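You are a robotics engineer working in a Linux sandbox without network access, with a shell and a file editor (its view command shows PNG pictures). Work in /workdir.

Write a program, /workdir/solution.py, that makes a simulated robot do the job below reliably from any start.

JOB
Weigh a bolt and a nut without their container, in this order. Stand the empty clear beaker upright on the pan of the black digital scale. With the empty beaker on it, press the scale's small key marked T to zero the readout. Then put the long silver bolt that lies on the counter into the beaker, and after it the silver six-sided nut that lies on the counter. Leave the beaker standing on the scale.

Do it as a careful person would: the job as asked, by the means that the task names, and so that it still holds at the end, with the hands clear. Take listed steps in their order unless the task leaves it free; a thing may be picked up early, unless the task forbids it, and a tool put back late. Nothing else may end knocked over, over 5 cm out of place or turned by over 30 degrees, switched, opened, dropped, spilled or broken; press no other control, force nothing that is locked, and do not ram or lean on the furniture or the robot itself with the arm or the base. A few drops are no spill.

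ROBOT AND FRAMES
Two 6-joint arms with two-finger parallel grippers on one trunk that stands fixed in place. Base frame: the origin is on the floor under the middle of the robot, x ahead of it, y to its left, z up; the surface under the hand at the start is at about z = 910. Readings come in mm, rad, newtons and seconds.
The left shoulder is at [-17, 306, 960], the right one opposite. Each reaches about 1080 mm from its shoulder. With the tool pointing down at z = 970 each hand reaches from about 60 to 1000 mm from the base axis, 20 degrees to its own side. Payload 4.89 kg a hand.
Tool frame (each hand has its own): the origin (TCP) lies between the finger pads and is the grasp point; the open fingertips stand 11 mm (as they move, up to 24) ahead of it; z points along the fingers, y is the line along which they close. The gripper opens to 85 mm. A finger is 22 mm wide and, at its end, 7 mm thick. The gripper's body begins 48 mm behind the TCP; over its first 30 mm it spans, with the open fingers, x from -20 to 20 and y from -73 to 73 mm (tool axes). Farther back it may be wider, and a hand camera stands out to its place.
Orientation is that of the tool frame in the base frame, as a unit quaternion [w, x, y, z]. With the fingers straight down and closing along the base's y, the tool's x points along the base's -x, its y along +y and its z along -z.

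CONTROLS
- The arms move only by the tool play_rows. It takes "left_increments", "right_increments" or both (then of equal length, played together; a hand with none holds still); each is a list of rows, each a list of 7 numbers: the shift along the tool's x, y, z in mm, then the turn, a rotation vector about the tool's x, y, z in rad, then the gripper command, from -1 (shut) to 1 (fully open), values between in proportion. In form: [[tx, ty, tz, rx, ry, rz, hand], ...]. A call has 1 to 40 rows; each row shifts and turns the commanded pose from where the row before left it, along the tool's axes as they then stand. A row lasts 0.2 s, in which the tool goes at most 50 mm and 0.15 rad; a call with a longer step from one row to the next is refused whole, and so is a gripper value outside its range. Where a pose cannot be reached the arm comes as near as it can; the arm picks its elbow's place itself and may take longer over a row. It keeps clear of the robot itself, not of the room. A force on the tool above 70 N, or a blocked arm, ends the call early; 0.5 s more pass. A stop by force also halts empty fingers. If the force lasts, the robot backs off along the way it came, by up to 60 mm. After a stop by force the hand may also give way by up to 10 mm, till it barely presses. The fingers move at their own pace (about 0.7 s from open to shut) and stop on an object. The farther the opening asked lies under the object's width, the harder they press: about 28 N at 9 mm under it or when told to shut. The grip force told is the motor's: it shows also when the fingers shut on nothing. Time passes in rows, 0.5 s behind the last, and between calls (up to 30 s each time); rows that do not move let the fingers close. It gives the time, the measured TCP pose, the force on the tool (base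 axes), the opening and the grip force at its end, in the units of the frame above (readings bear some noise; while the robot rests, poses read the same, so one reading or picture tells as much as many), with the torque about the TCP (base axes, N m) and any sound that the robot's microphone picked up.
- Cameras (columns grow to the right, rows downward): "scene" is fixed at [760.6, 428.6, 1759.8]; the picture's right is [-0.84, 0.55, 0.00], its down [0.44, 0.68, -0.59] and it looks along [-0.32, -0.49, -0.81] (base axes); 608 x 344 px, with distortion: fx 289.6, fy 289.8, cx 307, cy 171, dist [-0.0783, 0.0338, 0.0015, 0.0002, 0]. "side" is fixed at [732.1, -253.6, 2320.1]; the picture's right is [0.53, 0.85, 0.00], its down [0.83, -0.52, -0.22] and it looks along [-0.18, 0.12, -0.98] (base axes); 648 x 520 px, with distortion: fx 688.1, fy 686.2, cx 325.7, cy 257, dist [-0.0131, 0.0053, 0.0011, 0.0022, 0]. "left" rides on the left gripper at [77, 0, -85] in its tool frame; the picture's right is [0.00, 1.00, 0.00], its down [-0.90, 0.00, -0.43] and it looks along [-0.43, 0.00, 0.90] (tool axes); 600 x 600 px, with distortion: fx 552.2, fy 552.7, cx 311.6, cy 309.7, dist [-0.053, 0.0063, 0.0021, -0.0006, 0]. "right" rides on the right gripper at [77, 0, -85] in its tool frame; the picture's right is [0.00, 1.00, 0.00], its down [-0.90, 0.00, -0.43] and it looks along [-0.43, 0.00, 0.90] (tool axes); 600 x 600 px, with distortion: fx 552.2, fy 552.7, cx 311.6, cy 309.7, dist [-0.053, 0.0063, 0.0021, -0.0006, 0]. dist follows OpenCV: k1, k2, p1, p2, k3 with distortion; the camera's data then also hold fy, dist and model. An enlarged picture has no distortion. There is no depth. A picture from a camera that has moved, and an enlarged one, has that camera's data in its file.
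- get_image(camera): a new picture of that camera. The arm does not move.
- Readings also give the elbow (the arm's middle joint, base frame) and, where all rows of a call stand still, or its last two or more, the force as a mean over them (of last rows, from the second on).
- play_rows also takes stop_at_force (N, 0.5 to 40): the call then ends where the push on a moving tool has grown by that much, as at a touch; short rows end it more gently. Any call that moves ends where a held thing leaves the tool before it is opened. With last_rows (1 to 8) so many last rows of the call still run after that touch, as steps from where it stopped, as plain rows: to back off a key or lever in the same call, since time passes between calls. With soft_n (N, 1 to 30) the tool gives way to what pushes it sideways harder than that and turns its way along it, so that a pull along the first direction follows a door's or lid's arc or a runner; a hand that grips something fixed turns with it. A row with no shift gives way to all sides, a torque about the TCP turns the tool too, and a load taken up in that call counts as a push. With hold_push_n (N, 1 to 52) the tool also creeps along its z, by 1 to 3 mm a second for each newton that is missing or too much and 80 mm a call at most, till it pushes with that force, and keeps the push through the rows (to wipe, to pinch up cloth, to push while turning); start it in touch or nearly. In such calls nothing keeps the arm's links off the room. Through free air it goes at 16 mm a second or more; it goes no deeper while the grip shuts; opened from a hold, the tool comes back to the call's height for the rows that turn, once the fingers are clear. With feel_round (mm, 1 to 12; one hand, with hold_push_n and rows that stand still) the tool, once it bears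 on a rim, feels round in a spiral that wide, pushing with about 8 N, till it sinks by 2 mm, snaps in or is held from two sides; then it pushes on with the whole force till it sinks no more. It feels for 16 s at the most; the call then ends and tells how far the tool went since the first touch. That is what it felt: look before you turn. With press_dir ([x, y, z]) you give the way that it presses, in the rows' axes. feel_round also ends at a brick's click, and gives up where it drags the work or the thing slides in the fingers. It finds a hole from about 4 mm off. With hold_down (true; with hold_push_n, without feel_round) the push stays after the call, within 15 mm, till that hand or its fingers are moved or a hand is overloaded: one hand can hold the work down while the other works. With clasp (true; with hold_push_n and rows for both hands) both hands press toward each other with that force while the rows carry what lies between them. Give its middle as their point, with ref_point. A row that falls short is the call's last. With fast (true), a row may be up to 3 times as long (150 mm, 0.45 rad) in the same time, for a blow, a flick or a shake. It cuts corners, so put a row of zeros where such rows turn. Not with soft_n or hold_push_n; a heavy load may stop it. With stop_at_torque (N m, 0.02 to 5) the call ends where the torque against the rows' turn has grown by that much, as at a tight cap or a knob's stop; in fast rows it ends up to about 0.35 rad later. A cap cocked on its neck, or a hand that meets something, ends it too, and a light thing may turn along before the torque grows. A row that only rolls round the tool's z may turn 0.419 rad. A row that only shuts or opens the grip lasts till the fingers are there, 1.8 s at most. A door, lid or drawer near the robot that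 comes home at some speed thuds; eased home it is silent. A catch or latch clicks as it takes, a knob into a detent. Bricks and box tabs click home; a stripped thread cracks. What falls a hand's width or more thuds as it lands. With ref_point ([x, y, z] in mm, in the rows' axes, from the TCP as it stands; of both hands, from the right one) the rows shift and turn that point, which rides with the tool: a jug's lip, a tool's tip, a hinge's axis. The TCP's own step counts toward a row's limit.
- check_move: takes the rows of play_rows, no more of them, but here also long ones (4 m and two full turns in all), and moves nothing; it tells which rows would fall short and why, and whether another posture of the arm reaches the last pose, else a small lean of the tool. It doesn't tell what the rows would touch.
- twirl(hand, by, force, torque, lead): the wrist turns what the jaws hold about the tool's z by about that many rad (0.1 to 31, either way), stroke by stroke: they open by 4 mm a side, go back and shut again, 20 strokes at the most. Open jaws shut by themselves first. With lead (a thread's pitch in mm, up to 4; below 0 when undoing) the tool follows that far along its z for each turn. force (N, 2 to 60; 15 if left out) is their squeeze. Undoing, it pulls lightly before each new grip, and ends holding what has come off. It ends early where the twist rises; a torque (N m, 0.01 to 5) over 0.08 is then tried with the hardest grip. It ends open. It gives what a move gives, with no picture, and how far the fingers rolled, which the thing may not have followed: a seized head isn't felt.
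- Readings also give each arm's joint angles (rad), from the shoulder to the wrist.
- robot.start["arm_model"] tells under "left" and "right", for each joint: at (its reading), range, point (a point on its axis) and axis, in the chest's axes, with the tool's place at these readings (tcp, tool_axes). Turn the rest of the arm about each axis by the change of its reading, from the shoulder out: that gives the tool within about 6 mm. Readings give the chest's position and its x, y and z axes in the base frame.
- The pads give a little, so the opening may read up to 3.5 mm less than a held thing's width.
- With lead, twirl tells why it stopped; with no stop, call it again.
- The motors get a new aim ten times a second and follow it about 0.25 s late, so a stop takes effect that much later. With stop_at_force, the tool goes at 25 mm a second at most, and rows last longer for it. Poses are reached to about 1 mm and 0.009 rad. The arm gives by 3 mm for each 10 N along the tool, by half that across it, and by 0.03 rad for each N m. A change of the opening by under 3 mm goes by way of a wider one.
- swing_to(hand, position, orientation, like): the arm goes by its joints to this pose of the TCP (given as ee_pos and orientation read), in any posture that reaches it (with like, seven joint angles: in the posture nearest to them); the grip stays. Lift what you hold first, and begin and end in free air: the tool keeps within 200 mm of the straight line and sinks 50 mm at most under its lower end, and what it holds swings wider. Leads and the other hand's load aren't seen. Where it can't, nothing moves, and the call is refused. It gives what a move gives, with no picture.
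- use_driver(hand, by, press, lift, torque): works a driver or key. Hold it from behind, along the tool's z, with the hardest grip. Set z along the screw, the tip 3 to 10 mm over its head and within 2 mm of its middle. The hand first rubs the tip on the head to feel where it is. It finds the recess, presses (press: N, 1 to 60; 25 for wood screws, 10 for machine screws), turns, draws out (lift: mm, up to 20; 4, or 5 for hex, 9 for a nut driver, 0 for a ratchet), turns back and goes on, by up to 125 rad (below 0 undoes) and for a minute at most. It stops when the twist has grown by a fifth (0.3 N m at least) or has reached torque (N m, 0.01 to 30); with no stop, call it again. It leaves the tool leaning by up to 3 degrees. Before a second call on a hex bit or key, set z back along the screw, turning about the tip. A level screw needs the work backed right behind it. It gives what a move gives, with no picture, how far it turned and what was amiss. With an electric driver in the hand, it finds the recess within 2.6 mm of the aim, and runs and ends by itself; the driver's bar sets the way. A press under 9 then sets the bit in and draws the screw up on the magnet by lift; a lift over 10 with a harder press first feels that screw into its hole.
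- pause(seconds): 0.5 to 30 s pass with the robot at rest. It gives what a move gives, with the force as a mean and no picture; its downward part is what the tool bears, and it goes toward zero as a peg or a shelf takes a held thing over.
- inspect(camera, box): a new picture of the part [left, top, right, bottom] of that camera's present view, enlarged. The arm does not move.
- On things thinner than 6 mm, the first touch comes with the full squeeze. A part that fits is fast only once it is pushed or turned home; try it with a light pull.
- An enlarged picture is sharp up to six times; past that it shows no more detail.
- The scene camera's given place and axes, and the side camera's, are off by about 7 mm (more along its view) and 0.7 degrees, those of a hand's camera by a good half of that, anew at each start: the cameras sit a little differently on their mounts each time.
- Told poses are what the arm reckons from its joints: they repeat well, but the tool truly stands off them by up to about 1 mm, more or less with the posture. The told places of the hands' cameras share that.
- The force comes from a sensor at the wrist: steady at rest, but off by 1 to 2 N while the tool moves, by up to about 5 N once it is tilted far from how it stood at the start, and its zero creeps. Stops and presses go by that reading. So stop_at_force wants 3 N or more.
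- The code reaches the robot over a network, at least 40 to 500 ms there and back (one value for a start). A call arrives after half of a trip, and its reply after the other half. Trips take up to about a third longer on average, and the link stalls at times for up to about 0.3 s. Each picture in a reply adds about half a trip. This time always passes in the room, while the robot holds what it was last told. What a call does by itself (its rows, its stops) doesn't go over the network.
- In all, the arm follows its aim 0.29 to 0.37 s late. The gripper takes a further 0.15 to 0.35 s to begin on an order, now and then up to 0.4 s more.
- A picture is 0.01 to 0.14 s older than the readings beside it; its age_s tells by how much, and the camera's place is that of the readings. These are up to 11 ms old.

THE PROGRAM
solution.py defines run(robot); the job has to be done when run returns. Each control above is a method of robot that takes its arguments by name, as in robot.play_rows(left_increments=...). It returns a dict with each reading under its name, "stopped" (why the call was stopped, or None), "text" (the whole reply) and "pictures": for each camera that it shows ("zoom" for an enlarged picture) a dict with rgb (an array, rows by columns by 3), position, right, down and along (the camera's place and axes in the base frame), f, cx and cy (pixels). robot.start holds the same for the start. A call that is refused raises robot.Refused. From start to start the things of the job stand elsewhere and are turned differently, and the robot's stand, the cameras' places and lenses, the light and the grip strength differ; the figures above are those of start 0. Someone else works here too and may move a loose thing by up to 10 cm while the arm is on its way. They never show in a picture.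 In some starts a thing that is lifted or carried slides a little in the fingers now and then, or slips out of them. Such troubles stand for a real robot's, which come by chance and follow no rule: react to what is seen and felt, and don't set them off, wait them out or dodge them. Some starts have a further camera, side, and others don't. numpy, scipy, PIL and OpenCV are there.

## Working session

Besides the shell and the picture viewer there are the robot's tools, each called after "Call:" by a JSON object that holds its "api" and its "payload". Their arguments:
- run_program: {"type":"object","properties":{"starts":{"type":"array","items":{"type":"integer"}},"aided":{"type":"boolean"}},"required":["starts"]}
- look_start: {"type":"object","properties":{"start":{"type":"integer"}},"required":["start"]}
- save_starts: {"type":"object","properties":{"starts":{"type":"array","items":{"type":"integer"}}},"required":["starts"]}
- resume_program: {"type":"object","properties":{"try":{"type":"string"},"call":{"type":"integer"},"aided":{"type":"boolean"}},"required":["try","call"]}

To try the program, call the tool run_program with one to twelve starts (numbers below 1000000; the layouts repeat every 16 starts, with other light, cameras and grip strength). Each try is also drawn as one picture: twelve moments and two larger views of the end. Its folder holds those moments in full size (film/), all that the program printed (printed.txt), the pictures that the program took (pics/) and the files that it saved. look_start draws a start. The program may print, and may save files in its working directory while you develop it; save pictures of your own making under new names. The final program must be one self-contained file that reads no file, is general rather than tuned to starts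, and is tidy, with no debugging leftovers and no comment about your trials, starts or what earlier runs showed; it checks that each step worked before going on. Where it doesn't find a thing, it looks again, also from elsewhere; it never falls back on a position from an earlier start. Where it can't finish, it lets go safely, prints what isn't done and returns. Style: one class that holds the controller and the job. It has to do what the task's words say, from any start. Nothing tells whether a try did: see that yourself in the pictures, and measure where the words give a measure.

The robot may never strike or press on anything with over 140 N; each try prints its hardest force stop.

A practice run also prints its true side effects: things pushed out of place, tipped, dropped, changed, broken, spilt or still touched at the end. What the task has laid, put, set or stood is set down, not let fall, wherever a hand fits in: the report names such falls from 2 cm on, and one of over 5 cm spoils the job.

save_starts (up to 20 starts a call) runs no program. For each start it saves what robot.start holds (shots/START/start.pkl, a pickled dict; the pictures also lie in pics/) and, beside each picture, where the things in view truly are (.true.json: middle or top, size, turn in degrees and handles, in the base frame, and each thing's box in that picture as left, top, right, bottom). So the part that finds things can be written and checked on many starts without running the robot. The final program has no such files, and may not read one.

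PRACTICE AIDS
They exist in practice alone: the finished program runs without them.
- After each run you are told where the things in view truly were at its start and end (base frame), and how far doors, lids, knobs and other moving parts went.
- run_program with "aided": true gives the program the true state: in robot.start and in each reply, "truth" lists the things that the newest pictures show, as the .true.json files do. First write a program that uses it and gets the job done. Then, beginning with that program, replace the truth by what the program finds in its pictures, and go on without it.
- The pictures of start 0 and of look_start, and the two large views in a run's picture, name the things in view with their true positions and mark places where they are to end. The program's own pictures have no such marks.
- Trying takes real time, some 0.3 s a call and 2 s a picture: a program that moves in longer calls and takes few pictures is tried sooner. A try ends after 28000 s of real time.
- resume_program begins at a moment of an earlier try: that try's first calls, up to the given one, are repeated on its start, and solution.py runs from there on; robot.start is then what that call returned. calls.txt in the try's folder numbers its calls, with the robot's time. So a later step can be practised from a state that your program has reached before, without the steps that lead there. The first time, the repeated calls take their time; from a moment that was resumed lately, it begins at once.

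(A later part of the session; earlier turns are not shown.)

Call:
{"api": "run_program", "payload": {"starts": [61,52,84,93,48,49,50,51,53,55,56,57], "aided": true}}

```text
start 61: the program ran to its end; ended at 238 s after 108 calls; force stops 0; side effects: none; picture: runs/015_start61/film.png
truly, at the start (base frame, mm): lab beaker middle [788.0, -286.0, 957.0], turned -35.0 degrees; kitchen scale pan top [618.0, -50.0, 928.0], turned -90.0 degrees; kitchen scale tare button middle [514.0, -105.0, 929.0], slid to -0.0 (shut 0.0, open 2.0); 40 mm M5 bolt middle [444.0, 292.0, 914.0], turned 91.0 degrees; M8 nut middle [636.0, 377.0, 913.0], turned -77.0 degrees; insulating tape middle [580.0, 280.0, 919.0], turned -90.0 degrees; kitchen scale middle [600.0, -50.0, 919.0], turned -90.0 degrees
truly, at the end (base frame, mm): lab beaker middle [617.0, -49.0, 975.0], turned -36.0 degrees; kitchen scale pan top [618.0, -50.0, 928.0], turned -90.0 degrees; kitchen scale tare button middle [514.0, -105.0, 929.0], slid to -0.0 (shut 0.0, open 2.0); 40 mm M5 bolt middle [619.0, -52.0, 935.0], turned 81.0 degrees; M8 nut middle [619.0, -49.0, 941.0], turned -83.0 degrees; small carton right flap middle [540.0, 583.0, 1020.0], turned to -0.0 degrees (shut 0.0, open 150.0); black printer door middle [648.0, -592.0, 1132.0], turned to 0.0 degrees (shut 0.0, open 100.0); small carton left flap middle [540.0, 688.0, 1020.0], turned to -0.0 degrees (shut 0.0, open 150.0); small carton middle [540.0, 635.0, 964.0], turned -90.0 degrees; black printer head middle [770.0, -576.0, 1240.0], slid to -0.0 (shut -70.0, open 100.0); large carton right flap middle [613.0, 842.0, 1075.0], turned to -0.0 degrees (shut 0.0, open 150.0)
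truly, parts that move: kitchen scale tare button slides from 0 (shut) to 2 (open) mm: -0 at the start, -0 to 1.6 on the way, -0 at the end; small carton right flap turns from 0 (shut) to 150 (open) degrees: -0 at the start, -0 to -0 on the way, -0 at the end; small carton left flap turns from 0 (shut) to 150 (open) degrees: -0 at the start, -0 to -0 on the way, -0 at the end; large carton right flap turns from 0 (shut) to 150 (open) degrees: -0 at the start, -0 to -0 on the way, -0 at the end; black printer door turns from 0 (shut) to 100 (open) degrees: 0 at the start, 0 to 0 on the way, 0 at the end; black printer head slides from -70 (shut) to 100 (open) mm: -0 at the start, -0 to -0 on the way, -0 at the end
  return _methods._mean(a, axis=axis, dtype=dtype,
  ret = ret.dtype.type(ret / rcount)
Done: find the scale
Done: stand the beaker on the scale
Done: zero the readout
Done: put the bolt into the beaker
Done: put the nut into the beaker
cpu 24

start 52: the program ran to its end; ended at 221 s after 104 calls; force stops 0; side effects: none; picture: runs/015_start52/film.png
truly, at the start (base frame, mm): lab beaker middle [601.0, -174.0, 957.0], turned 175.0 degrees; kitchen scale pan top [538.0, 141.0, 928.0], turned -90.0 degrees; kitchen scale tare button middle [434.0, 86.0, 929.0], slid to -0.0 (shut 0.0, open 2.0); 40 mm M5 bolt middle [414.0, 493.0, 914.0], turned -105.0 degrees; M8 nut middle [658.0, 157.0, 913.0], turned -168.0 degrees; kitchen scale middle [520.0, 141.0, 919.0], turned -90.0 degrees; insulating tape middle [500.0, 471.0, 919.0], turned -90.0 degrees; small carton right flap middle [540.0, 583.0, 1020.0], turned to -0.0 degrees (shut 0.0, open 150.0)
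truly, at the end (base frame, mm): lab beaker middle [540.0, 139.0, 975.0], turned 175.0 degrees; kitchen scale pan top [538.0, 141.0, 928.0], turned -90.0 degrees; kitchen scale tare button middle [434.0, 86.0, 929.0], slid to -0.0 (shut 0.0, open 2.0); 40 mm M5 bolt middle [537.0, 143.0, 936.0], turned -12.0 degrees; M8 nut middle [538.0, 134.0, 938.0], turned -64.0 degrees; small carton right flap middle [540.0, 583.0, 1020.0], turned to -0.0 degrees (shut 0.0, open 150.0); black printer door middle [648.0, -592.0, 1132.0], turned to 0.0 degrees (shut 0.0, open 100.0); small carton left flap middle [540.0, 688.0, 1020.0], turned to -0.0 degrees (shut 0.0, open 150.0); small carton middle [540.0, 635.0, 964.0], turned -90.0 degrees; insulating tape middle [500.0, 471.0, 919.0], turned -90.0 degrees
truly, parts that move: kitchen scale tare button slides from 0 (shut) to 2 (open) mm: -0 at the start, -0 to 1.5 on the way, -0 at the end; small carton right flap turns from 0 (shut) to 150 (open) degrees: -0 at the start, -0 to -0 on the way, -0 at the end; small carton left flap turns from 0 (shut) to 150 (open) degrees: -0 at the start, -0 to -0 on the way, -0 at the end; black printer door turns from 0 (shut) to 100 (open) degrees: 0 at the start, 0 to 0 on the way, 0 at the end
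  return _methods._mean(a, axis=axis, dtype=dtype,
  ret = ret.dtype.type(ret / rcount)
Done: find the scale
Done: stand the beaker on the scale
Done: zero the readout
Done: put the bolt into the beaker
Done: put the nut into the beaker
cpu 21

start 84: the program ran to its end; ended at 206 s after 106 calls; force stops 0; side effects: none; picture: runs/015_start84/film.png
truly, at the start (base frame, mm): lab beaker middle [601.0, -174.0, 957.0], turned 175.0 degrees; kitchen scale pan top [538.0, 141.0, 928.0], turned -90.0 degrees; kitchen scale tare button middle [434.0, 86.0, 929.0], slid to -0.0 (shut 0.0, open 2.0); 40 mm M5 bolt middle [414.0, 493.0, 914.0], turned -105.0 degrees; M8 nut middle [658.0, 157.0, 913.0], turned -168.0 degrees; kitchen scale middle [520.0, 141.0, 919.0], turned -90.0 degrees; small carton right flap middle [540.0, 583.0, 1020.0], turned to -0.0 degrees (shut 0.0, open 150.0); insulating tape middle [500.0, 471.0, 919.0], turned -90.0 degrees
truly, at the end (base frame, mm): lab beaker middle [540.0, 141.0, 975.0], turned 175.0 degrees; kitchen scale pan top [538.0, 141.0, 928.0], turned -90.0 degrees; kitchen scale tare button middle [434.0, 86.0, 929.0], slid to -0.0 (shut 0.0, open 2.0); 40 mm M5 bolt middle [543.0, 144.0, 936.0], turned -79.0 degrees; M8 nut middle [534.0, 142.0, 938.0], turned -61.0 degrees; small carton right flap middle [540.0, 583.0, 1020.0], turned to -0.0 degrees (shut 0.0, open 150.0); black printer door middle [648.0, -592.0, 1132.0], turned to 0.0 degrees (shut 0.0, open 100.0); small carton left flap middle [540.0, 688.0, 1020.0], turned to -0.0 degrees (shut 0.0, open 150.0); small carton middle [540.0, 635.0, 964.0], turned -90.0 degrees; insulating tape middle [500.0, 471.0, 919.0], turned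 -90.0 degrees; large carton right flap middle [613.0, 842.0, 1075.0], turned to -0.0 degrees (shut 0.0, open 150.0)
truly, parts that move: kitchen scale tare button slides from 0 (shut) to 2 (open) mm: -0 at the start, -0 to 1.5 on the way, -0 at the end; small carton right flap turns from 0 (shut) to 150 (open) degrees: -0 at the start, -0 to -0 on the way, -0 at the end; small carton left flap turns from 0 (shut) to 150 (open) degrees: -0 at the start, -0 to -0 on the way, -0 at the end; large carton right flap turns from 0 (shut) to 150 (open) degrees: -0 at the start, -0 to -0 on the way, -0 at the end; black printer door turns from 0 (shut) to 100 (open) degrees: 0 at the start, 0 to 0 on the way, 0 at the end
  return _methods._mean(a, axis=axis, dtype=dtype,
  ret = ret.dtype.type(ret / rcount)
Done: find the scale
Done: stand the beaker on the scale
Done: zero the readout
Done: put the bolt into the beaker
Done: put the nut into the beaker
cpu 22

start 93: the program ran to its end; ended at 221 s after 109 calls; force stops 0; side effects: none; picture: runs/015_start93/film.png
truly, at the start (base frame, mm): lab beaker middle [789.0, -286.0, 957.0], turned -35.0 degrees; kitchen scale pan top [618.0, -50.0, 928.0], turned -90.0 degrees; kitchen scale tare button middle [514.0, -105.0, 929.0], slid to -0.0 (shut 0.0, open 2.0); 40 mm M5 bolt middle [444.0, 293.0, 914.0], turned 91.0 degrees; M8 nut middle [636.0, 377.0, 913.0], turned -77.0 degrees
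truly, at the end (base frame, mm): lab beaker middle [621.0, -50.0, 975.0], turned -38.0 degrees; kitchen scale pan top [618.0, -50.0, 928.0], turned -90.0 degrees; kitchen scale tare button middle [514.0, -105.0, 929.0], slid to -0.0 (shut 0.0, open 2.0); 40 mm M5 bolt middle [626.0, -52.0, 934.0], turned 104.0 degrees; M8 nut middle [602.0, -42.0, 935.0], turned -136.0 degrees; small carton right flap middle [540.0, 583.0, 1020.0], turned to -0.0 degrees (shut 0.0, open 150.0); black printer door middle [648.0, -592.0, 1132.0], turned to 0.0 degrees (shut 0.0, open 100.0); small carton left flap middle [540.0, 688.0, 1020.0], turned to -0.0 degrees (shut 0.0, open 150.0); small carton middle [540.0, 635.0, 964.0], turned -90.0 degrees; large carton right flap middle [613.0, 842.0, 1075.0], turned to -0.0 degrees (shut 0.0, open 150.0)
truly, parts that move: kitchen scale tare button slides from 0 (shut) to 2 (open) mm: -0 at the start, -0 to 1.5 on the way, -0 at the end; small carton right flap turns from 0 (shut) to 150 (open) degrees: -0 at the start, -0 to -0 on the way, -0 at the end; small carton left flap turns from 0 (shut) to 150 (open) degrees: -0 at the start, -0 to -0 on the way, -0 at the end; large carton right flap turns from 0 (shut) to 150 (open) degrees: -0 at the start, -0 to -0 on the way, -0 at the end; black printer door turns from 0 (shut) to 100 (open) degrees: 0 at the start, 0 to 0 on the way, 0 at the end
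  return _methods._mean(a, axis=axis, dtype=dtype,
  ret = ret.dtype.type(ret / rcount)
Done: find the scale
Done: stand the beaker on the scale
Done: zero the readout
Done: put the bolt into the beaker
Done: put the nut into the beaker
cpu 24

start 48: the program ran to its end; ended at 282 s after 138 calls; force stops 0; side effects: none; picture: runs/015_start48/film.png
truly, at the start (base frame, mm): lab beaker middle [537.0, -502.0, 957.0], turned 161.0 degrees; kitchen scale pan top [538.0, -54.0, 928.0], turned -90.0 degrees; kitchen scale tare button middle [434.0, -109.0, 929.0], slid to -0.0 (shut 0.0, open 2.0); 40 mm M5 bolt middle [670.0, 263.0, 914.0], turned -24.0 degrees; M8 nut middle [746.0, 126.0, 913.0], turned 134.0 degrees; black printer door middle [648.0, -542.0, 1132.0], turned to 0.0 degrees (shut 0.0, open 100.0); black printer head middle [770.0, -526.0, 1240.0], slid to -0.0 (shut -70.0, open 100.0); kitchen scale middle [520.0, -54.0, 919.0], turned -90.0 degrees; insulating tape middle [500.0, 276.0, 919.0], turned -90.0 degrees
truly, at the end (base frame, mm): lab beaker middle [540.0, -56.0, 975.0], turned 162.0 degrees; kitchen scale pan top [538.0, -54.0, 928.0], turned -90.0 degrees; kitchen scale tare button middle [434.0, -109.0, 929.0], slid to -0.0 (shut 0.0, open 2.0); 40 mm M5 bolt middle [547.0, -53.0, 936.0], turned -84.0 degrees; M8 nut middle [537.0, -60.0, 935.0], turned 38.0 degrees; black printer door middle [648.0, -542.0, 1132.0], turned to 0.0 degrees (shut 0.0, open 100.0); small carton right flap middle [540.0, 633.0, 1020.0], turned to -0.0 degrees (shut 0.0, open 150.0); small carton middle [540.0, 685.0, 964.0], turned -90.0 degrees; black printer head middle [770.0, -526.0, 1240.0], slid to -0.0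 (shut -70.0, open 100.0); insulating tape middle [500.0, 276.0, 919.0], turned -90.0 degrees
truly, parts that move: kitchen scale tare button slides from 0 (shut) to 2 (open) mm: -0 at the start, -0 to 1.4 on the way, -0 at the end; black printer door turns from 0 (shut) to 100 (open) degrees: 0 at the start, 0 to 0 on the way, 0 at the end; black printer head slides from -70 (shut) to 100 (open) mm: -0 at the start, -0 to -0 on the way, -0 at the end; small carton right flap turns from 0 (shut) to 150 (open) degrees: -0 at the start, -0 to -0 on the way, -0 at the end; small carton left flap turns from 0 (shut) to 150 (open) degrees: -0 at the start, -0 to -0 on the way, -0 at the end
  return _methods._mean(a, axis=axis, dtype=dtype,
  ret = ret.dtype.type(ret / rcount)
Done: find the scale
Trying to stand the beaker on the scale: the beaker slid in the fingers
Done: stand the beaker on the scale
Done: zero the readout
Done: put the bolt into the beaker
Trying to put the nut into the beaker: the nut slipped out of the fingers
Done: put the nut into the beaker
cpu 31

start 49: the program ran to its end; ended at 191 s after 105 calls; force stops 0; side effects: none; picture: runs/015_start49/film.png
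truly, at the start (base frame, mm): lab beaker middle [663.0, -293.0, 957.0], turned 35.0 degrees; kitchen scale pan top [538.0, 67.0, 928.0], turned -90.0 degrees; kitchen scale tare button middle [434.0, 12.0, 929.0], slid to -0.0 (shut 0.0, open 2.0); 40 mm M5 bolt middle [612.0, 220.0, 914.0], turned -3.0 degrees; M8 nut middle [804.0, 194.0, 913.0], turned 66.0 degrees; kitchen scale middle [520.0, 67.0, 919.0], turned -90.0 degrees; black printer door middle [648.0, -542.0, 1132.0], turned to 0.0 degrees (shut 0.0, open 100.0)
truly, at the end (base frame, mm): lab beaker middle [537.0, 65.0, 975.0], turned 34.0 degrees; kitchen scale pan top [538.0, 67.0, 928.0], turned -90.0 degrees; kitchen scale tare button middle [434.0, 12.0, 929.0], slid to -0.0 (shut 0.0, open 2.0); 40 mm M5 bolt middle [545.0, 52.0, 935.0], turned 14.0 degrees; M8 nut middle [539.0, 66.0, 935.0], turned 30.0 degrees; black printer door middle [648.0, -542.0, 1132.0], turned to 0.0 degrees (shut 0.0, open 100.0); insulating tape middle [500.0, 397.0, 919.0], turned -90.0 degrees; black printer head middle [770.0, -526.0, 1240.0], slid to -0.0 (shut -70.0, open 100.0)
truly, parts that move: kitchen scale tare button slides from 0 (shut) to 2 (open) mm: -0 at the start, -0 to 1.6 on the way, -0 at the end; black printer door turns from 0 (shut) to 100 (open) degrees: 0 at the start, 0 to 0 on the way, 0 at the end; small carton right flap turns from 0 (shut) to 150 (open) degrees: -0 at the start, -0 to -0 on the way, -0 at the end; small carton left flap turns from 0 (shut) to 150 (open) degrees: -0 at the start, -0 to -0 on the way, -0 at the end; black printer head slides from -70 (shut) to 100 (open) mm: -0 at the start, -0 to -0 on the way, -0 at the end
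  return _methods._mean(a, axis=axis, dtype=dtype,
  ret = ret.dtype.type(ret / rcount)
Done: find the scale
Done: stand the beaker on the scale
Done: zero the readout
Done: put the bolt into the beaker
Done: put the nut into the beaker
cpu 21

start 50: the program ran to its end; ended at 229 s after 114 calls; force stops 0; side effects: none; picture: runs/015_start50/film.png
truly, at the start (base frame, mm): lab beaker middle [588.0, -285.0, 957.0], turned 179.0 degrees; kitchen scale pan top [703.0, 50.0, 928.0], turned -90.0 degrees; kitchen scale tare button middle [599.0, -5.0, 929.0], slid to -0.0 (shut 0.0, open 2.0); 40 mm M5 bolt middle [456.0, 142.0, 914.0], turned 40.0 degrees; M8 nut middle [787.0, 215.0, 913.0], turned -112.0 degrees; black printer door middle [648.0, -492.0, 1132.0], turned to 0.0 degrees (shut 0.0, open 100.0); black printer head middle [770.0, -476.0, 1240.0], slid to -0.0 (shut -70.0, open 100.0)
truly, at the end (base frame, mm): lab beaker middle [703.0, 48.0, 975.0], turned 179.0 degrees; kitchen scale pan top [703.0, 50.0, 928.0], turned -90.0 degrees; kitchen scale tare button middle [599.0, -5.0, 929.0], slid to -0.0 (shut 0.0, open 2.0); 40 mm M5 bolt middle [697.0, 53.0, 935.0], turned 141.0 degrees; M8 nut middle [702.0, 50.0, 942.0], turned -139.0 degrees; black printer door middle [648.0, -492.0, 1132.0], turned to 0.0 degrees (shut 0.0, open 100.0); small carton right flap middle [540.0, 683.0, 1020.0], turned to -0.0 degrees (shut 0.0, open 150.0); black printer head middle [770.0, -476.0, 1240.0], slid to -0.0 (shut -70.0, open 100.0); small carton middle [540.0, 735.0, 964.0], turned -90.0 degrees
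truly, parts that move: kitchen scale tare button slides from 0 (shut) to 2 (open) mm: -0 at the start, -0 to 1.5 on the way, -0 at the end; black printer door turns from 0 (shut) to 100 (open) degrees: 0 at the start, 0 to 0 on the way, 0 at the end; black printer head slides from -70 (shut) to 100 (open) mm: -0 at the start, -0 to -0 on the way, -0 at the end; small carton right flap turns from 0 (shut) to 150 (open) degrees: -0 at the start, -0 to -0 on the way, -0 at the end; small carton left flap turns from 0 (shut) to 150 (open) degrees: -0 at the start, -0 to -0 on the way, -0 at the end
  return _methods._mean(a, axis=axis, dtype=dtype,
  ret = ret.dtype.type(ret / rcount)
Done: find the scale
Done: stand the beaker on the scale
Done: zero the readout
Done: put the bolt into the beaker
Done: put the nut into the beaker
cpu 22

start 51: the program ran to its end; ended at 204 s after 108 calls; force stops 0; side effects: none; picture: runs/015_start51/film.png
truly, at the start (base frame, mm): lab beaker middle [500.0, -443.0, 957.0], turned 69.0 degrees; kitchen scale pan top [538.0, -133.0, 928.0], turned -90.0 degrees; kitchen scale tare button middle [434.0, -188.0, 929.0], slid to -0.0 (shut 0.0, open 2.0); 40 mm M5 bolt middle [459.0, 288.0, 914.0], turned 40.0 degrees; M8 nut middle [701.0, 166.0, 913.0], turned -113.0 degrees; black printer door middle [648.0, -542.0, 1132.0], turned to 0.0 degrees (shut 0.0, open 100.0); insulating tape middle [500.0, 197.0, 919.0], turned -90.0 degrees; kitchen scale middle [520.0, -133.0, 919.0], turned -90.0 degrees; black printer head middle [770.0, -526.0, 1240.0], slid to -0.0 (shut -70.0, open 100.0)
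truly, at the end (base frame, mm): lab beaker middle [537.0, -135.0, 975.0], turned 68.0 degrees; kitchen scale pan top [538.0, -133.0, 928.0], turned -90.0 degrees; kitchen scale tare button middle [434.0, -188.0, 929.0], slid to -0.0 (shut 0.0, open 2.0); 40 mm M5 bolt middle [538.0, -143.0, 935.0], turned -4.0 degrees; M8 nut middle [538.0, -131.0, 935.0], turned -90.0 degrees; black printer door middle [648.0, -542.0, 1132.0], turned to 0.0 degrees (shut 0.0, open 100.0); small carton right flap middle [540.0, 633.0, 1020.0], turned to -0.0 degrees (shut 0.0, open 150.0); small carton middle [540.0, 685.0, 964.0], turned -90.0 degrees; black printer head middle [770.0, -526.0, 1240.0], slid to -0.0 (shut -70.0, open 100.0)
truly, parts that move: kitchen scale tare button slides from 0 (shut) to 2 (open) mm: -0 at the start, -0 to 1.5 on the way, -0 at the end; black printer door turns from 0 (shut) to 100 (open) degrees: 0 at the start, 0 to 0 on the way, 0 at the end; black printer head slides from -70 (shut) to 100 (open) mm: -0 at the start, -0 to -0 on the way, -0 at the end; small carton right flap turns from 0 (shut) to 150 (open) degrees: -0 at the start, -0 to -0 on the way, -0 at the end; small carton left flap turns from 0 (shut) to 150 (open) degrees: -0 at the start, -0 to -0 on the way, -0 at the end
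  return _methods._mean(a, axis=axis, dtype=dtype,
  ret = ret.dtype.type(ret / rcount)
Done: find the scale
Done: stand the beaker on the scale
Done: zero the readout
Done: put the bolt into the beaker
Done: put the nut into the beaker
cpu 22

start 53: the program ran to its end; ended at 200 s after 108 calls; force stops 0; side effects: none; picture: runs/015_start53/film.png
truly, at the start (base frame, mm): lab beaker middle [445.0, -146.0, 957.0], turned -102.0 degrees; kitchen scale pan top [538.0, 3.0, 928.0], turned -90.0 degrees; kitchen scale tare button middle [434.0, -52.0, 929.0], slid to -0.0 (shut 0.0, open 2.0); 40 mm M5 bolt middle [582.0, 282.0, 914.0], turned -141.0 degrees; M8 nut middle [621.0, 405.0, 913.0], turned 102.0 degrees; insulating tape middle [500.0, 333.0, 919.0], turned -90.0 degrees; small carton right flap middle [540.0, 583.0, 1020.0], turned to -0.0 degrees (shut 0.0, open 150.0); kitchen scale middle [520.0, 3.0, 919.0], turned -90.0 degrees; small carton middle [540.0, 635.0, 964.0], turned -90.0 degrees; small carton left flap middle [540.0, 688.0, 1020.0], turned to -0.0 degrees (shut 0.0, open 150.0)
truly, at the end (base frame, mm): lab beaker middle [538.0, 6.0, 975.0], turned -102.0 degrees; kitchen scale pan top [538.0, 3.0, 928.0], turned -90.0 degrees; kitchen scale tare button middle [434.0, -52.0, 929.0], slid to -0.0 (shut 0.0, open 2.0); 40 mm M5 bolt middle [550.0, 14.0, 936.0], turned -49.0 degrees; M8 nut middle [538.0, 6.0, 935.0], turned 30.0 degrees; small carton right flap middle [540.0, 583.0, 1020.0], turned to -0.0 degrees (shut 0.0, open 150.0); black printer door middle [648.0, -592.0, 1132.0], turned to 0.0 degrees (shut 0.0, open 100.0); small carton left flap middle [540.0, 688.0, 1020.0], turned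 to -0.0 degrees (shut 0.0, open 150.0); small carton middle [540.0, 635.0, 964.0], turned -90.0 degrees; black printer head middle [770.0, -576.0, 1240.0], slid to -0.0 (shut -70.0, open 100.0); insulating tape middle [500.0, 333.0, 919.0], turned -90.0 degrees
truly, parts that move: kitchen scale tare button slides from 0 (shut) to 2 (open) mm: -0 at the start, -0 to 1.5 on the way, -0 at the end; small carton right flap turns from 0 (shut) to 150 (open) degrees: -0 at the start, -0 to -0 on the way, -0 at the end; small carton left flap turns from 0 (shut) to 150 (open) degrees: -0 at the start, -0 to -0 on the way, -0 at the end; black printer door turns from 0 (shut) to 100 (open) degrees: 0 at the start, 0 to 0 on the way, 0 at the end; black printer head slides from -70 (shut) to 100 (open) mm: -0 at the start, -0 to -0 on the way, -0 at the end
  return _methods._mean(a, axis=axis, dtype=dtype,
  ret = ret.dtype.type(ret / rcount)
Done: find the scale
Done: stand the beaker on the scale
Done: zero the readout
Done: put the bolt into the beaker
Done: put the nut into the beaker
cpu 21

start 55: the program ran to its end; ended at 209 s after 109 calls; force stops 0; side effects: none; picture: runs/015_start55/film.png
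truly, at the start (base frame, mm): lab beaker middle [570.0, -544.0, 957.0], turned -139.0 degrees; kitchen scale pan top [538.0, -108.0, 928.0], turned -90.0 degrees; kitchen scale tare button middle [434.0, -163.0, 929.0], slid to -0.0 (shut 0.0, open 2.0); 40 mm M5 bolt middle [515.0, 17.0, 914.0], turned -2.0 degrees; M8 nut middle [735.0, 80.0, 913.0], turned 130.0 degrees; black printer door middle [648.0, -592.0, 1132.0], turned to 0.0 degrees (shut 0.0, open 100.0); kitchen scale middle [520.0, -108.0, 919.0], turned -90.0 degrees; insulating tape middle [500.0, 222.0, 919.0], turned -90.0 degrees; black printer head middle [770.0, -576.0, 1240.0], slid to -0.0 (shut -70.0, open 100.0)
truly, at the end (base frame, mm): lab beaker middle [542.0, -107.0, 975.0], turned -139.0 degrees; kitchen scale pan top [538.0, -108.0, 928.0], turned -90.0 degrees; kitchen scale tare button middle [434.0, -163.0, 929.0], slid to -0.0 (shut 0.0, open 2.0); 40 mm M5 bolt middle [541.0, -105.0, 935.0], turned -90.0 degrees; M8 nut middle [543.0, -110.0, 941.0], turned -142.0 degrees; small carton right flap middle [540.0, 583.0, 1020.0], turned to -0.0 degrees (shut 0.0, open 150.0); black printer door middle [648.0, -592.0, 1132.0], turned to 0.0 degrees (shut 0.0, open 100.0); small carton middle [540.0, 635.0, 964.0], turned -90.0 degrees; black printer head middle [770.0, -576.0, 1240.0], slid to -0.0 (shut -70.0, open 100.0)
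truly, parts that move: kitchen scale tare button slides from 0 (shut) to 2 (open) mm: -0 at the start, -0 to 1.5 on the way, -0 at the end; black printer door turns from 0 (shut) to 100 (open) degrees: 0 at the start, 0 to 0 on the way, 0 at the end; black printer head slides from -70 (shut) to 100 (open) mm: -0 at the start, -0 to -0 on the way, -0 at the end; small carton right flap turns from 0 (shut) to 150 (open) degrees: -0 at the start, -0 to -0 on the way, -0 at the end; small carton left flap turns from 0 (shut) to 150 (open) degrees: -0 at the start, -0 to -0 on the way, -0 at the end
  return _methods._mean(a, axis=axis, dtype=dtype,
  ret = ret.dtype.type(ret / rcount)
Done: find the scale
Done: stand the beaker on the scale
Done: zero the readout
Done: put the bolt into the beaker
Done: put the nut into the beaker
cpu 25

start 56: the program ran to its end; ended at 216 s after 116 calls; force stops 0; side effects: none; picture: runs/015_start56/film.png
truly, at the start (base frame, mm): lab beaker middle [486.0, -498.0, 957.0], turned 67.0 degrees; kitchen scale pan top [632.0, -50.0, 928.0], turned -90.0 degrees; kitchen scale tare button middle [528.0, -105.0, 929.0], slid to -0.0 (shut 0.0, open 2.0); 40 mm M5 bolt middle [371.0, 49.0, 914.0], turned 144.0 degrees; M8 nut middle [806.0, 335.0, 913.0], turned 13.0 degrees; black printer door middle [648.0, -592.0, 1132.0], turned to 0.0 degrees (shut 0.0, open 100.0)
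truly, at the end (base frame, mm): lab beaker middle [631.0, -52.0, 975.0], turned 68.0 degrees; kitchen scale pan top [632.0, -50.0, 928.0], turned -90.0 degrees; kitchen scale tare button middle [528.0, -105.0, 929.0], slid to -0.0 (shut 0.0, open 2.0); 40 mm M5 bolt middle [629.0, -58.0, 935.0], turned 109.0 degrees; M8 nut middle [641.0, -51.0, 935.0], turned 62.0 degrees; small carton right flap middle [540.0, 583.0, 1020.0], turned to -0.0 degrees (shut 0.0, open 150.0); black printer door middle [648.0, -592.0, 1132.0], turned to 0.0 degrees (shut 0.0, open 100.0); small carton left flap middle [540.0, 688.0, 1020.0], turned to -0.0 degrees (shut 0.0, open 150.0); small carton middle [540.0, 635.0, 964.0], turned -90.0 degrees; black printer head middle [770.0, -576.0, 1240.0], slid to -0.0 (shut -70.0, open 100.0); large carton right flap middle [613.0, 842.0, 1075.0], turned to -0.0 degrees (shut 0.0, open 150.0)
truly, parts that move: kitchen scale tare button slides from 0 (shut) to 2 (open) mm: -0 at the start, -0 to 1.5 on the way, -0 at the end; black printer door turns from 0 (shut) to 100 (open) degrees: 0 at the start, 0 to 0 on the way, 0 at the end; small carton right flap turns from 0 (shut) to 150 (open) degrees: -0 at the start, -0 to -0 on the way, -0 at the end; small carton left flap turns from 0 (shut) to 150 (open) degrees: -0 at the start, -0 to -0 on the way, -0 at the end; large carton right flap turns from 0 (shut) to 150 (open) degrees: -0 at the start, -0 to -0 on the way, -0 at the end; black printer head slides from -70 (shut) to 100 (open) mm: -0 at the start, -0 to -0 on the way, -0 at the end
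  return _methods._mean(a, axis=axis, dtype=dtype,
  ret = ret.dtype.type(ret / rcount)
Done: find the scale
Done: stand the beaker on the scale
Done: zero the readout
Done: put the bolt into the beaker
Done: put the nut into the beaker
cpu 26

start 57: the program ran to its end; ended at 227 s after 107 calls; force stops 0; side effects: none; picture: runs/015_start57/film.png
truly, at the start (base frame, mm): lab beaker middle [493.0, -613.0, 957.0], turned 119.0 degrees; kitchen scale pan top [538.0, -169.0, 928.0], turned -90.0 degrees; kitchen scale tare button middle [434.0, -224.0, 929.0], slid to -0.0 (shut 0.0, open 2.0); 40 mm M5 bolt middle [463.0, 55.0, 914.0], turned 143.0 degrees; M8 nut middle [782.0, 89.0, 913.0], turned 45.0 degrees; black printer door middle [648.0, -542.0, 1132.0], turned to 0.0 degrees (shut 0.0, open 100.0); kitchen scale middle [520.0, -169.0, 919.0], turned -90.0 degrees; insulating tape middle [500.0, 161.0, 919.0], turned -90.0 degrees; black printer head middle [770.0, -526.0, 1240.0], slid to -0.0 (shut -70.0, open 100.0)
truly, at the end (base frame, mm): lab beaker middle [538.0, -171.0, 975.0], turned 119.0 degrees; kitchen scale pan top [538.0, -169.0, 928.0], turned -90.0 degrees; kitchen scale tare button middle [434.0, -224.0, 929.0], slid to -0.0 (shut 0.0, open 2.0); 40 mm M5 bolt middle [532.0, -170.0, 936.0], turned 123.0 degrees; M8 nut middle [546.0, -160.0, 935.0], turned -67.0 degrees; black printer door middle [648.0, -542.0, 1132.0], turned to 0.0 degrees (shut 0.0, open 100.0); black printer head middle [770.0, -526.0, 1240.0], slid to -0.0 (shut -70.0, open 100.0)
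truly, parts that move: kitchen scale tare button slides from 0 (shut) to 2 (open) mm: -0 at the start, -0 to 1.5 on the way, -0 at the end; black printer door turns from 0 (shut) to 100 (open) degrees: 0 at the start, 0 to 0 on the way, 0 at the end; black printer head slides from -70 (shut) to 100 (open) mm: -0 at the start, -0 to -0 on the way, -0 at the end; small carton right flap turns from 0 (shut) to 150 (open) degrees: -0 at the start, -0 to -0 on the way, -0 at the end; small carton left flap turns from 0 (shut) to 150 (open) degrees: -0 at the start, -0 to -0 on the way, -0 at the end
  return _methods._mean(a, axis=axis, dtype=dtype,
  ret = ret.dtype.type(ret / rcount)
Done: find the scale
Done: stand the beaker on the scale
Done: zero the readout
Done: put the bolt into the beaker
Done: put the nut into the beaker
cpu 25
```

```bash
cd /workdir && wc -l dev/main.py && sed -n 1,420p dev/main.py
```

```text
1182 dev/main.py
"""Weigh a bolt and a nut: beaker onto the scale, press T, bolt in, nut in.

Lengths are in mm and angles in rad, in the base frame. A pose is a pair
(place of the TCP, matrix whose columns are the tool's axes).
"""
import itertools

import cv2
import numpy as np
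from scipy import ndimage, optimize
from scipy.spatial.transform import Rotation

# The robot.
SIDE = {"left": 1, "right": -1}
UPPER_ARM, FOREARM = 425.0, 392.0
WRIST_ASIDE, WRIST_LINK, WRIST_BEHIND = 134.0, 100.0, 242.0
CAMERA_PLACE = np.array([77.0, 0.0, -85.0])
CAMERA_SLANT = 0.445
OPEN = 85.0
FREE_STEP, CARRY_STEP, TURN_STEP = 45.0, 25.0, 0.14  # the most in one row
ROOM = 15.0  # clearance that the arm keeps where it can
NEAREST, WRIST_NEAREST = 295.0, 140.0  # least x of a thing to be handled, and of a wrist

# The counter, and the layers (heights over it) in which obstacles are mapped.
COUNTER = 910.0
LAYERS = np.array([0.0, 22.0, 35.0, 50.0, 70.0, 95.0, 130.0, 500.0])
OVERHANG = 21.0  # how far a tall thing's door may stand out in front of its foot
BACK = 880.0  # a tall thing beyond this x is the flat back wall

# The scale. Its own axes start at the readout, x toward the pan.
SCALE_TOP = COUNTER + 18.0
SCALE_MIDDLE, SCALE_HALF, SCALE_CORNER = np.array([86.0, 0.0]), np.array([110.0, 85.0]), 18.0
PAN_MIDDLE, PAN_HALF = np.array([104.0, 0.0]), np.array([70.0, 73.0])
READOUT_HALF = np.array([12.0, 30.0])
KEY, KEY_TOP = np.array([0.5, -55.0]), SCALE_TOP + 2.5
MARKS = np.vstack([READOUT_HALF * [(-1, -1), (-1, 1), (1, 1), (1, -1)], KEY])

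# The beaker.
BEAKER_RADIUS, BEAKER_HEIGHT = 35.0, 95.0
RIM_RADIUS, RIM_HEIGHT = 34.4, 93.8  # of the dark line that the rim shows
GRIP_HEIGHT = 70.0
BEAKER_PITCHES = (0, 0.17, -0.17, 0.35, -0.35, -0.55, -0.75)  # these keep the rim in view

# Per part: the limits of its outline's length and width, its least contrast, the limits
# of the opening that holds it, the fingertips' height when they close on it, and how far
# under the rim the TCP gets before the knuckles meet the glass.
PARTS = {
    "bolt": dict(length=(36, 52), width=(3, 12), contrast=0.25, held=(3, 11), tips=0.2, depth=18.5),
    "nut": dict(length=(9, 19), width=(5, 18), contrast=0.42, held=(4, 17), tips=1.0, depth=17.5),
}
PART_PITCHES = (0, 0.09, -0.09, 0.17, -0.17, 0.35, -0.35, 0.55, -0.55)

TRIES = 8


class Weighing:
    """The controller and the job. A step that fails raises RuntimeError and is tried again."""

    def __init__(self, robot):
        self.robot = robot
        self.readings = robot.start
        self.aim = {hand: self.pose(hand) for hand in SIDE}
        self.gap = dict.fromkeys(SIDE, OPEN)
        self.shoulder = {
            hand: np.add(robot.start["chest position"], robot.start["arm_model"][hand]["point"][0])
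            for hand in SIDE}
        self.mount = {}  # hand -> measured shift and turn of its camera
        self.views = []  # the pictures that the map is made of
        self.map = self.grid((650, 0), (480, 950), 3.0)
        self.clearance = None  # per layer, each map cell's distance to an obstacle
        self.failed = {hand: [] for hand in SIDE}  # poses not reached, or from which a grasp failed
        self.scale = None  # x and y of the readout, and the scale's yaw
        self.things = {}  # name -> the latest sighting
        self.load = None  # what is in a hand
        self.beaker_stands = False
        self.pressed = False
        self.before = None  # the scale from above, before the next part goes in
        self.dropped = False

    # ---------------------------------------------------------------- the job

    def run(self):
        steps = [("find the scale", self.get_bearings),
                 ("stand the beaker on the scale", self.stand_beaker),
                 ("zero the readout", self.zero_readout),
                 ("put the bolt into the beaker", lambda: self.put_in("bolt")),
                 ("put the nut into the beaker", lambda: self.put_in("nut"))]
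        while steps and any(self.attempt(*steps[0]) for _ in range(TRIES)):
            print("Done:", steps.pop(0)[0])
        for hand in SIDE:
            self.attempt("take the hands clear", lambda: self.park(hand))
        if steps:
            print("Not done:", "; ".join(name for name, _ in steps))

    def attempt(self, name, step):
        """Run a step with empty hands, leave them empty, and tell whether it worked."""
        worked = True
        for action in (step, self.let_go):
            try:
                action()
            except (RuntimeError, self.robot.Refused) as trouble:
                print(f"Trying to {name}: {trouble}")
                worked = False
        return worked

    @staticmethod
    def require(condition, trouble):
        if not condition:
            raise RuntimeError(trouble)

    def get_bearings(self):
        """Look over the counter from its front, then calibrate both hand cameras on the scale."""
        if not self.views:
            for hand in SIDE:
                self.survey(hand, self.robot.start)
            self.scale, self.clearance = next(self.scale_guesses(), None), None
            for hand in SIDE:
                self.park(hand)
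                self.survey(hand)
        for hand in SIDE:
            if hand not in self.mount:
                self.make_way_for(hand)
                self.park(hand, 220.0)
                self.survey(hand)
                self.calibrate(hand)

    def stand_beaker(self):
        self.locate("beaker")
        if not self.on_pan(self.things["beaker"]):
            self.carry_beaker(self.pick("beaker"))
            self.let_go()
            self.locate("beaker")
            self.require(self.on_pan(self.things["beaker"]), "the beaker is not on the pan")
        self.beaker_stands = True

    def zero_readout(self):
        hand = self.at_work()
        self.require(not self.shows_zero(self.look_at_readout(hand)) or self.pressed,
                     "the readout does not show the beaker's weight")
        key = np.append(self.from_scale(KEY), KEY_TOP + self.tip_ahead(0))
        self.set_gap(hand, 0.0)
        press = self.best_pose(hand, lambda axes: [key + (0, 0, 12), key], (0, 0.1))
        self.travel(hand, press)
        touched = self.move(hand, self.raised(press, -19), 1.5, stop_at_force=6)
        self.pressed = self.pressed or touched
        self.move(hand, self.raised(press, 20))
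        self.require(touched, "the key was not felt")
        self.require(self.shows_zero(self.look_at_readout(hand)), "the readout is not at zero")

    def put_in(self, part):
        if not self.beaker_stands:
            self.stand_beaker()
            self.before = None
        if self.before is None:
            self.before = self.overview()
        elif self.dropped and self.arrived(part, released_inside=False):
            return
        self.locate(part)
        hand = self.pick(part)
        self.dropped = True
        self.carry_part(hand)
        self.lower_into_beaker(hand, part)
        self.require(self.arrived(part, released_inside=True), f"the {part} does not show")

    def arrived(self, part, released_inside):
        """Compare the scale with how it was: is the part weighed now, and in the beaker?"""
        view = self.overview()
        was, now = self.glyphs(self.before), self.glyphs(view)
        weighed = ((was | now) & ~self.morph(was & now, cv2.MORPH_DILATE, 2)).sum() > 50
        middle = self.things["beaker"]["place"]
        grid = self.grid(middle, 170, 0.5)
        change = self.change(self.before, view, grid, SCALE_TOP + 4)
        radius = np.linalg.norm(self.cells(grid) - middle, axis=2)
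        inside = ((change > 1) & (radius < 30)).sum() * 0.5 ** 2 > 35
        if weighed and (inside or released_inside):
            self.before, self.dropped = view, False
            self.things.pop(part, None)
            return True
        for blob in self.blobs(view, grid, SCALE_TOP + 4, (change > 1) & (radius > 36), part):
            self.note(part, dict(blob, level=self.level_at(blob["place"])))
        return False

    def on_pan(self, beaker):
        off_middle = self.to_scale(beaker["place"]) - PAN_MIDDLE
        return beaker["level"] == SCALE_TOP and self.outside(off_middle, PAN_HALF) < -BEAKER_RADIUS

    # ---------------------------------------------------------------- handling things

    def pick(self, name):
        """Grasp a thing once it is seen to lie still under the hand. Returns the hand."""
        hover = 58.0 if name == "beaker" else 32.0
        for _ in range(TRIES):
            planned = self.things[name]
            hand, grasp, gap = self.plan_grasp(name, hover)
            self.make_way_for(hand)
            self.set_gap(hand, gap)
            self.travel(hand, self.raised(grasp, hover))
            if not self.sight(name, self.look(hand)):
                self.locate(name)
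            elif self.same_place(planned, self.things[name], 2.5):
                break
        else:
            raise RuntimeError(f"the {name} is not seen lying still")
        thing = self.things[name]
        grasp = (grasp[0] + np.append(thing["place"] - planned["place"], 0), grasp[1])
        try:
            self.close_on(hand, name, grasp)
        except RuntimeError:
            self.failed[hand].append(self.raised(grasp, hover))
            self.set_gap(hand, gap)
            self.move(hand, self.raised(grasp, hover), CARRY_STEP)
            raise
        (place, axes), thing = self.pose(hand), self.things[name]
        foot = axes.T @ (np.append(thing["place"], thing["level"]) - place)
        self.load = dict(name=name, hand=hand, foot=foot, width=self.width(hand))
        if name in PARTS:
            self.require(self.width(hand) < PARTS[name]["held"][1],
                         f"the {name} has to be laid in the open and taken anew")
        return hand

    def close_on(self, hand, name, grasp):
        thing = self.things[name]
        short = 0.0 if name == "beaker" else 5.0
        blocked = self.move(hand, self.raised(grasp, short), 5, stop_at_force=3.5)
        self.require(not blocked, f"the fingers met something over the {name}")
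        if name in PARTS:
            self.require(self.feel_down(hand, 11), f"no surface was felt under the {name}")
            growth = self.tip_ahead(10) - self.tip_ahead(self.gap[hand])
            self.move(hand, self.raised(self.aim[hand], PARTS[name]["tips"] + min(growth, 3.5)))
        self.sight(name, self.look(hand))
        self.require(self.same_place(thing, self.things[name], 6), f"the {name} has moved")
        low, high = (PARTS[name]["held"][0], 50) if name in PARTS else (66, 74)
        self.set_gap(hand, 0.0 if name in PARTS else 2 * BEAKER_RADIUS - 11)
        self.require(low < self.width(hand) < high, f"the fingers missed the {name}")
        if name == "beaker":
            self.sight(name, self.look(hand))

    def same_place(self, first, second, tolerance):
        turned = abs(self.wrap(first["yaw"] - second["yaw"], np.pi)) * (first["length"] > 30)
        return np.linalg.norm(first["place"] - second["place"]) < tolerance and turned < 0.15

    def plan_grasp(self, name, hover):
        """Choose hand, pose and opening; in a tight spot, first map it from other sides."""
        thing = self.things[name]
        for yaw in (1.5, 2.6, -1.5, -2.6, None):
            choice, room = self.cheapest(self.grasps(name, hover))
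            self.require(choice, f"the {name} is out of reach")
            if room > 6 or yaw is None or self.mapped(thing["place"], yaw):
                break
            self.look_at(np.append(thing["place"], thing["level"]), 330, [choice[0]], yaw)
        self.require(room > -2, f"the hand has no room at the {name}")
        return choice

    def mapped(self, place, yaw):
        """Whether a hand has already looked at this place from that side."""
        return any(np.linalg.norm(view["pose"][0][:2] - place) < 100
                   and abs(self.wrap(self.yaw_of(view["pose"]) - yaw)) < 0.3 for view in self.views)

    def grasps(self, name, hover):
        """Yield (cost, hand, opening, poses to check, choice) for each way to take a thing."""
        thing = self.things[name]
        foot = np.append(thing["place"], thing["level"])
        pan = np.append(self.from_scale(PAN_MIDDLE), SCALE_TOP)
        over = foot + (0, 0, hover + (self.tip_ahead(0) if name in PARTS else GRIP_HEIGHT))
        pitches = PART_PITCHES if name in PARTS else BEAKER_PITCHES
        for hand in SIDE:
            if self.arm(hand, (pan + (0, 0, 135), self.pointing_down(0, 0.1))) is None:
                continue
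            for twist, pitch in itertools.product(np.radians(range(0, 360, 15)), pitches):
                axes = self.pointing_down(thing["yaw"] + twist, pitch)
                cost = (5 * self.effort(hand, (over, axes)) + 80 * abs(pitch)
                        + 25 * (hand != self.at_work()))
                if name == "beaker":
                    grasp = (foot + (0, 0, GRIP_HEIGHT), axes)
                    poses = [grasp, self.raised(grasp, hover), (pan + (0, 0, 130), axes)]
                    spout_at_pad = abs(np.sin(twist)) > 0.8
                    yield cost + 40 * spout_at_pad, hand, OPEN, poses, (hand, grasp, OPEN)
                    continue
                for extra, gap, shift in self.part_grips(thing, twist, pitch):
                    corner = np.array([np.clip(25 * pitch, -7, 7), 0, self.tip_ahead(gap)])
                    place = foot - axes @ (corner + (shift, 0, 0))
                    place[2] = foot[2] - (axes @ (10 * np.sign(pitch), 0, corner[2]))[2]
                    poses = [(place, axes), self.raised((place, axes), hover)]
                    if abs(corner[0] + shift) < 9 and shift * pitch >= 0:
                        yield cost + extra, hand, gap, poses, (hand, (place, axes), gap)

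    def part_grips(self, thing, twist, pitch):
        """Yield (cost, opening, shift along the pad) for pads turned by twist against a part.

        Pitched pads tend to ride over the bolt. Its ends serve where its flanks are barred.
        """
        askew = abs(self.wrap(twist, thing["period"]))
        if thing["length"] < 30:
            cost, gap = 50 * askew, 30.0
        elif askew < 0.8:
            cost, gap = 100 * askew + min(600 * abs(pitch), 150), 26.0 + 22 * np.tan(askew)
        elif askew > 1.5:
            cost, gap = 90 + 400 * abs(pitch), 62.0
        else:
            return
        for tight, shift in itertools.product((0, 8), (0, 7, -7)):
            yield cost + 1.5 * tight + 2.5 * abs(shift), gap - tight, shift

    def carry_beaker(self, hand):
        """Carry it low and in stages, watching that it has not sunk in the fingers."""
        axes = self.aim[hand][1]
        route = self.beaker_route(hand)
        apart = self.off_scale(route) - BEAKER_RADIUS
        near, over = np.argmax(apart < 15), np.argmax(apart < -12)
        stops = {*range(40, near - 15, 40), near, over, len(route) - 1} - {0}
        sunk, here = 0.0, 0
        for stop in sorted(stops):
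            foot = COUNTER + 14 if stop <= near else SCALE_TOP + 12
            height = foot + GRIP_HEIGHT + sunk
            if here == 0 or here <= near:
                self.move(hand, (np.append(route[here], height), axes), 10)
            sunk = self.beaker_sunk(hand)
            if here > near and self.aim[hand][0][2] - GRIP_HEIGHT - sunk < SCALE_TOP - 5:
                self.move(hand, (np.append(route[near], self.aim[hand][0][2]), axes), 10)
                raise RuntimeError("the beaker slid down beside the scale")
            if here <= near:
                self.require(sunk < 10, "the beaker slid in the fingers")
                height = foot + GRIP_HEIGHT + sunk
                self.move(hand, (np.append(route[here], height), axes), 10)
            self.move(hand, (np.append(route[stop], self.aim[hand][0][2]), axes), CARRY_STEP)
            here = stop

    def beaker_route(self, hand):
        """Points 5 mm apart from the beaker to the pan, straight or round a corner."""
        (x, y, z), axes = self.aim[hand]
        goal = self.from_scale(PAN_MIDDLE)
        corners = [goal, (x - 50, y), (x, goal[1]), (x - 50, (y + goal[1]) / 2),
                   (x - 50, goal[1]), (goal[0], y)]
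        options = []
        for corner in corners:
            legs = [np.linspace(a, b, int(np.linalg.norm(np.subtract(a, b)) / 5) + 1, False)
                    for a, b in (((x, y), corner), (corner, goal))]
            route = np.vstack(legs + [goal])
            poses = [(np.append(point, z + 14), axes) for point in route[:3:-4]]
            options.append((len(route) / 5, hand, self.width(hand), poses, route))
        route, room = self.cheapest(options)
        self.require(room > -2, "there is no free way to the scale")
        return route

    def beaker_sunk(self, hand):
        """How far the rim is now under where it was grasped."""
        view, (place, axes) = self.look(hand), self.pose(hand)
        rim = place + axes @ self.load["foot"] + (0, 0, RIM_HEIGHT)
        score, sunk = max((self.find_rim(view, rim, 0.5, rim[2] - sunk)["score"], sunk)
                          for sunk in np.arange(-14.0, 44.0))
        self.require(score > 0.15, "the beaker is not seen in the hand")
        return abs(sunk)

    def carry_part(self, hand):
        """Carry it low to the side of the scale, and only there lift it over the rim."""
        self.move(hand, self.raised(self.aim[hand], 32), 15)
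        middle = self.things["beaker"]["place"]
        over = np.append(middle, SCALE_TOP + BEAKER_HEIGHT + self.tip_ahead(10) + 16)
        here = self.to_scale(self.aim[hand][0][:2]) - PAN_MIDDLE
        side = np.copysign(1, here[1])
        goal = self.best_pose(hand, lambda axes: [over], (0, 0.1), self.scale[2] - side * np.pi / 2)
        if np.linalg.norm(here) > 125:
            beside = np.append(self.from_scale(PAN_MIDDLE + (0, side * 125)), COUNTER + 58)
            if self.room(hand, (beside, goal[1])) > ROOM / 2:
                self.travel(hand, (beside, goal[1]))
        self.travel(hand, goal)

    def lower_into_beaker(self, hand, part):
        """Go in as deep as the hand fits, and open only as far as it takes to let go."""
        over = self.aim[hand]
        for shift in (0, 6, -6):
            self.beaker_stands = (self.sight("beaker", self.look(hand))
                                  and self.on_pan(self.things["beaker"]))
            self.require(self.beaker_stands, "the beaker is no longer seen on the pan")
            offset = over[1] @ (self.load["foot"][0] / 2 + shift, 0, 0)
            over = (np.append(self.things["beaker"]["place"] - offset[:2], over[0][2]), over[1])
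            self.move(hand, over, 10)
            deepest = SCALE_TOP + BEAKER_HEIGHT - PARTS[part]["depth"]
            if self.move(hand, self.raised(over, deepest - over[0][2]), 5, stop_at_force=3):
                self.move(hand, self.raised(self.aim[hand], 1.5))
            if self.aim[hand][0][2] < deepest + 6:
                self.load = None
                self.set_gap(hand, self.width(hand) + 4.5)
            self.move(hand, over, 15)
            if self.load is None:
                return
        raise RuntimeError(f"the {part} does not pass the rim")

    def let_go(self):
        """Set down whatever is held: the beaker where it is, a part on a free spot."""
        if self.load is None:
            return
        name, hand = self.load["name"], self.load["hand"]
        try:
            if name in PARTS:
                self.move(hand, self.raised(self.aim[hand], 25), 15)
                spot = np.append(self.free_spot(hand), COUNTER + 50)
                self.travel(hand, self.best_pose(hand, lambda axes: [spot], (0, 0.17)))
            self.feel_down(hand, 45)
        finally:
            self.load = None
            self.put_at(name, self.aim[hand][0][:2])
        self.set_gap(hand, min(self.width(hand) + 16, OPEN))
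        self.move(hand, self.raised(self.aim[hand], 58), 15)

    def feel_down(self, hand, depth):
        return self.move(hand, self.raised(self.aim[hand], -depth), 1.5, stop_at_force=3)

    # ---------------------------------------------------------------- looking for things

    def look(self, camera, reply=None):
        """Take a picture and free it of distortion."""
        picture = (reply or self.robot.get_image(camera=camera))["pictures"][camera]
        lens = np.array([[picture["f"], 0, picture["cx"]],
                         [0, picture.get("fy", picture["f"]), picture["cy"]], [0, 0, 1.0]])
        distortion = np.array(picture.get("dist", np.zeros(5)), float)
        view = dict(camera=camera, lens=lens, place=np.array(picture["position"], float),
                    axes=np.column_stack([picture["right"], picture["down"], picture["along"]]),
                    rgb=cv2.undistort(np.asarray(picture["rgb"], np.uint8), lens, distortion))
        if camera in SIDE:
```

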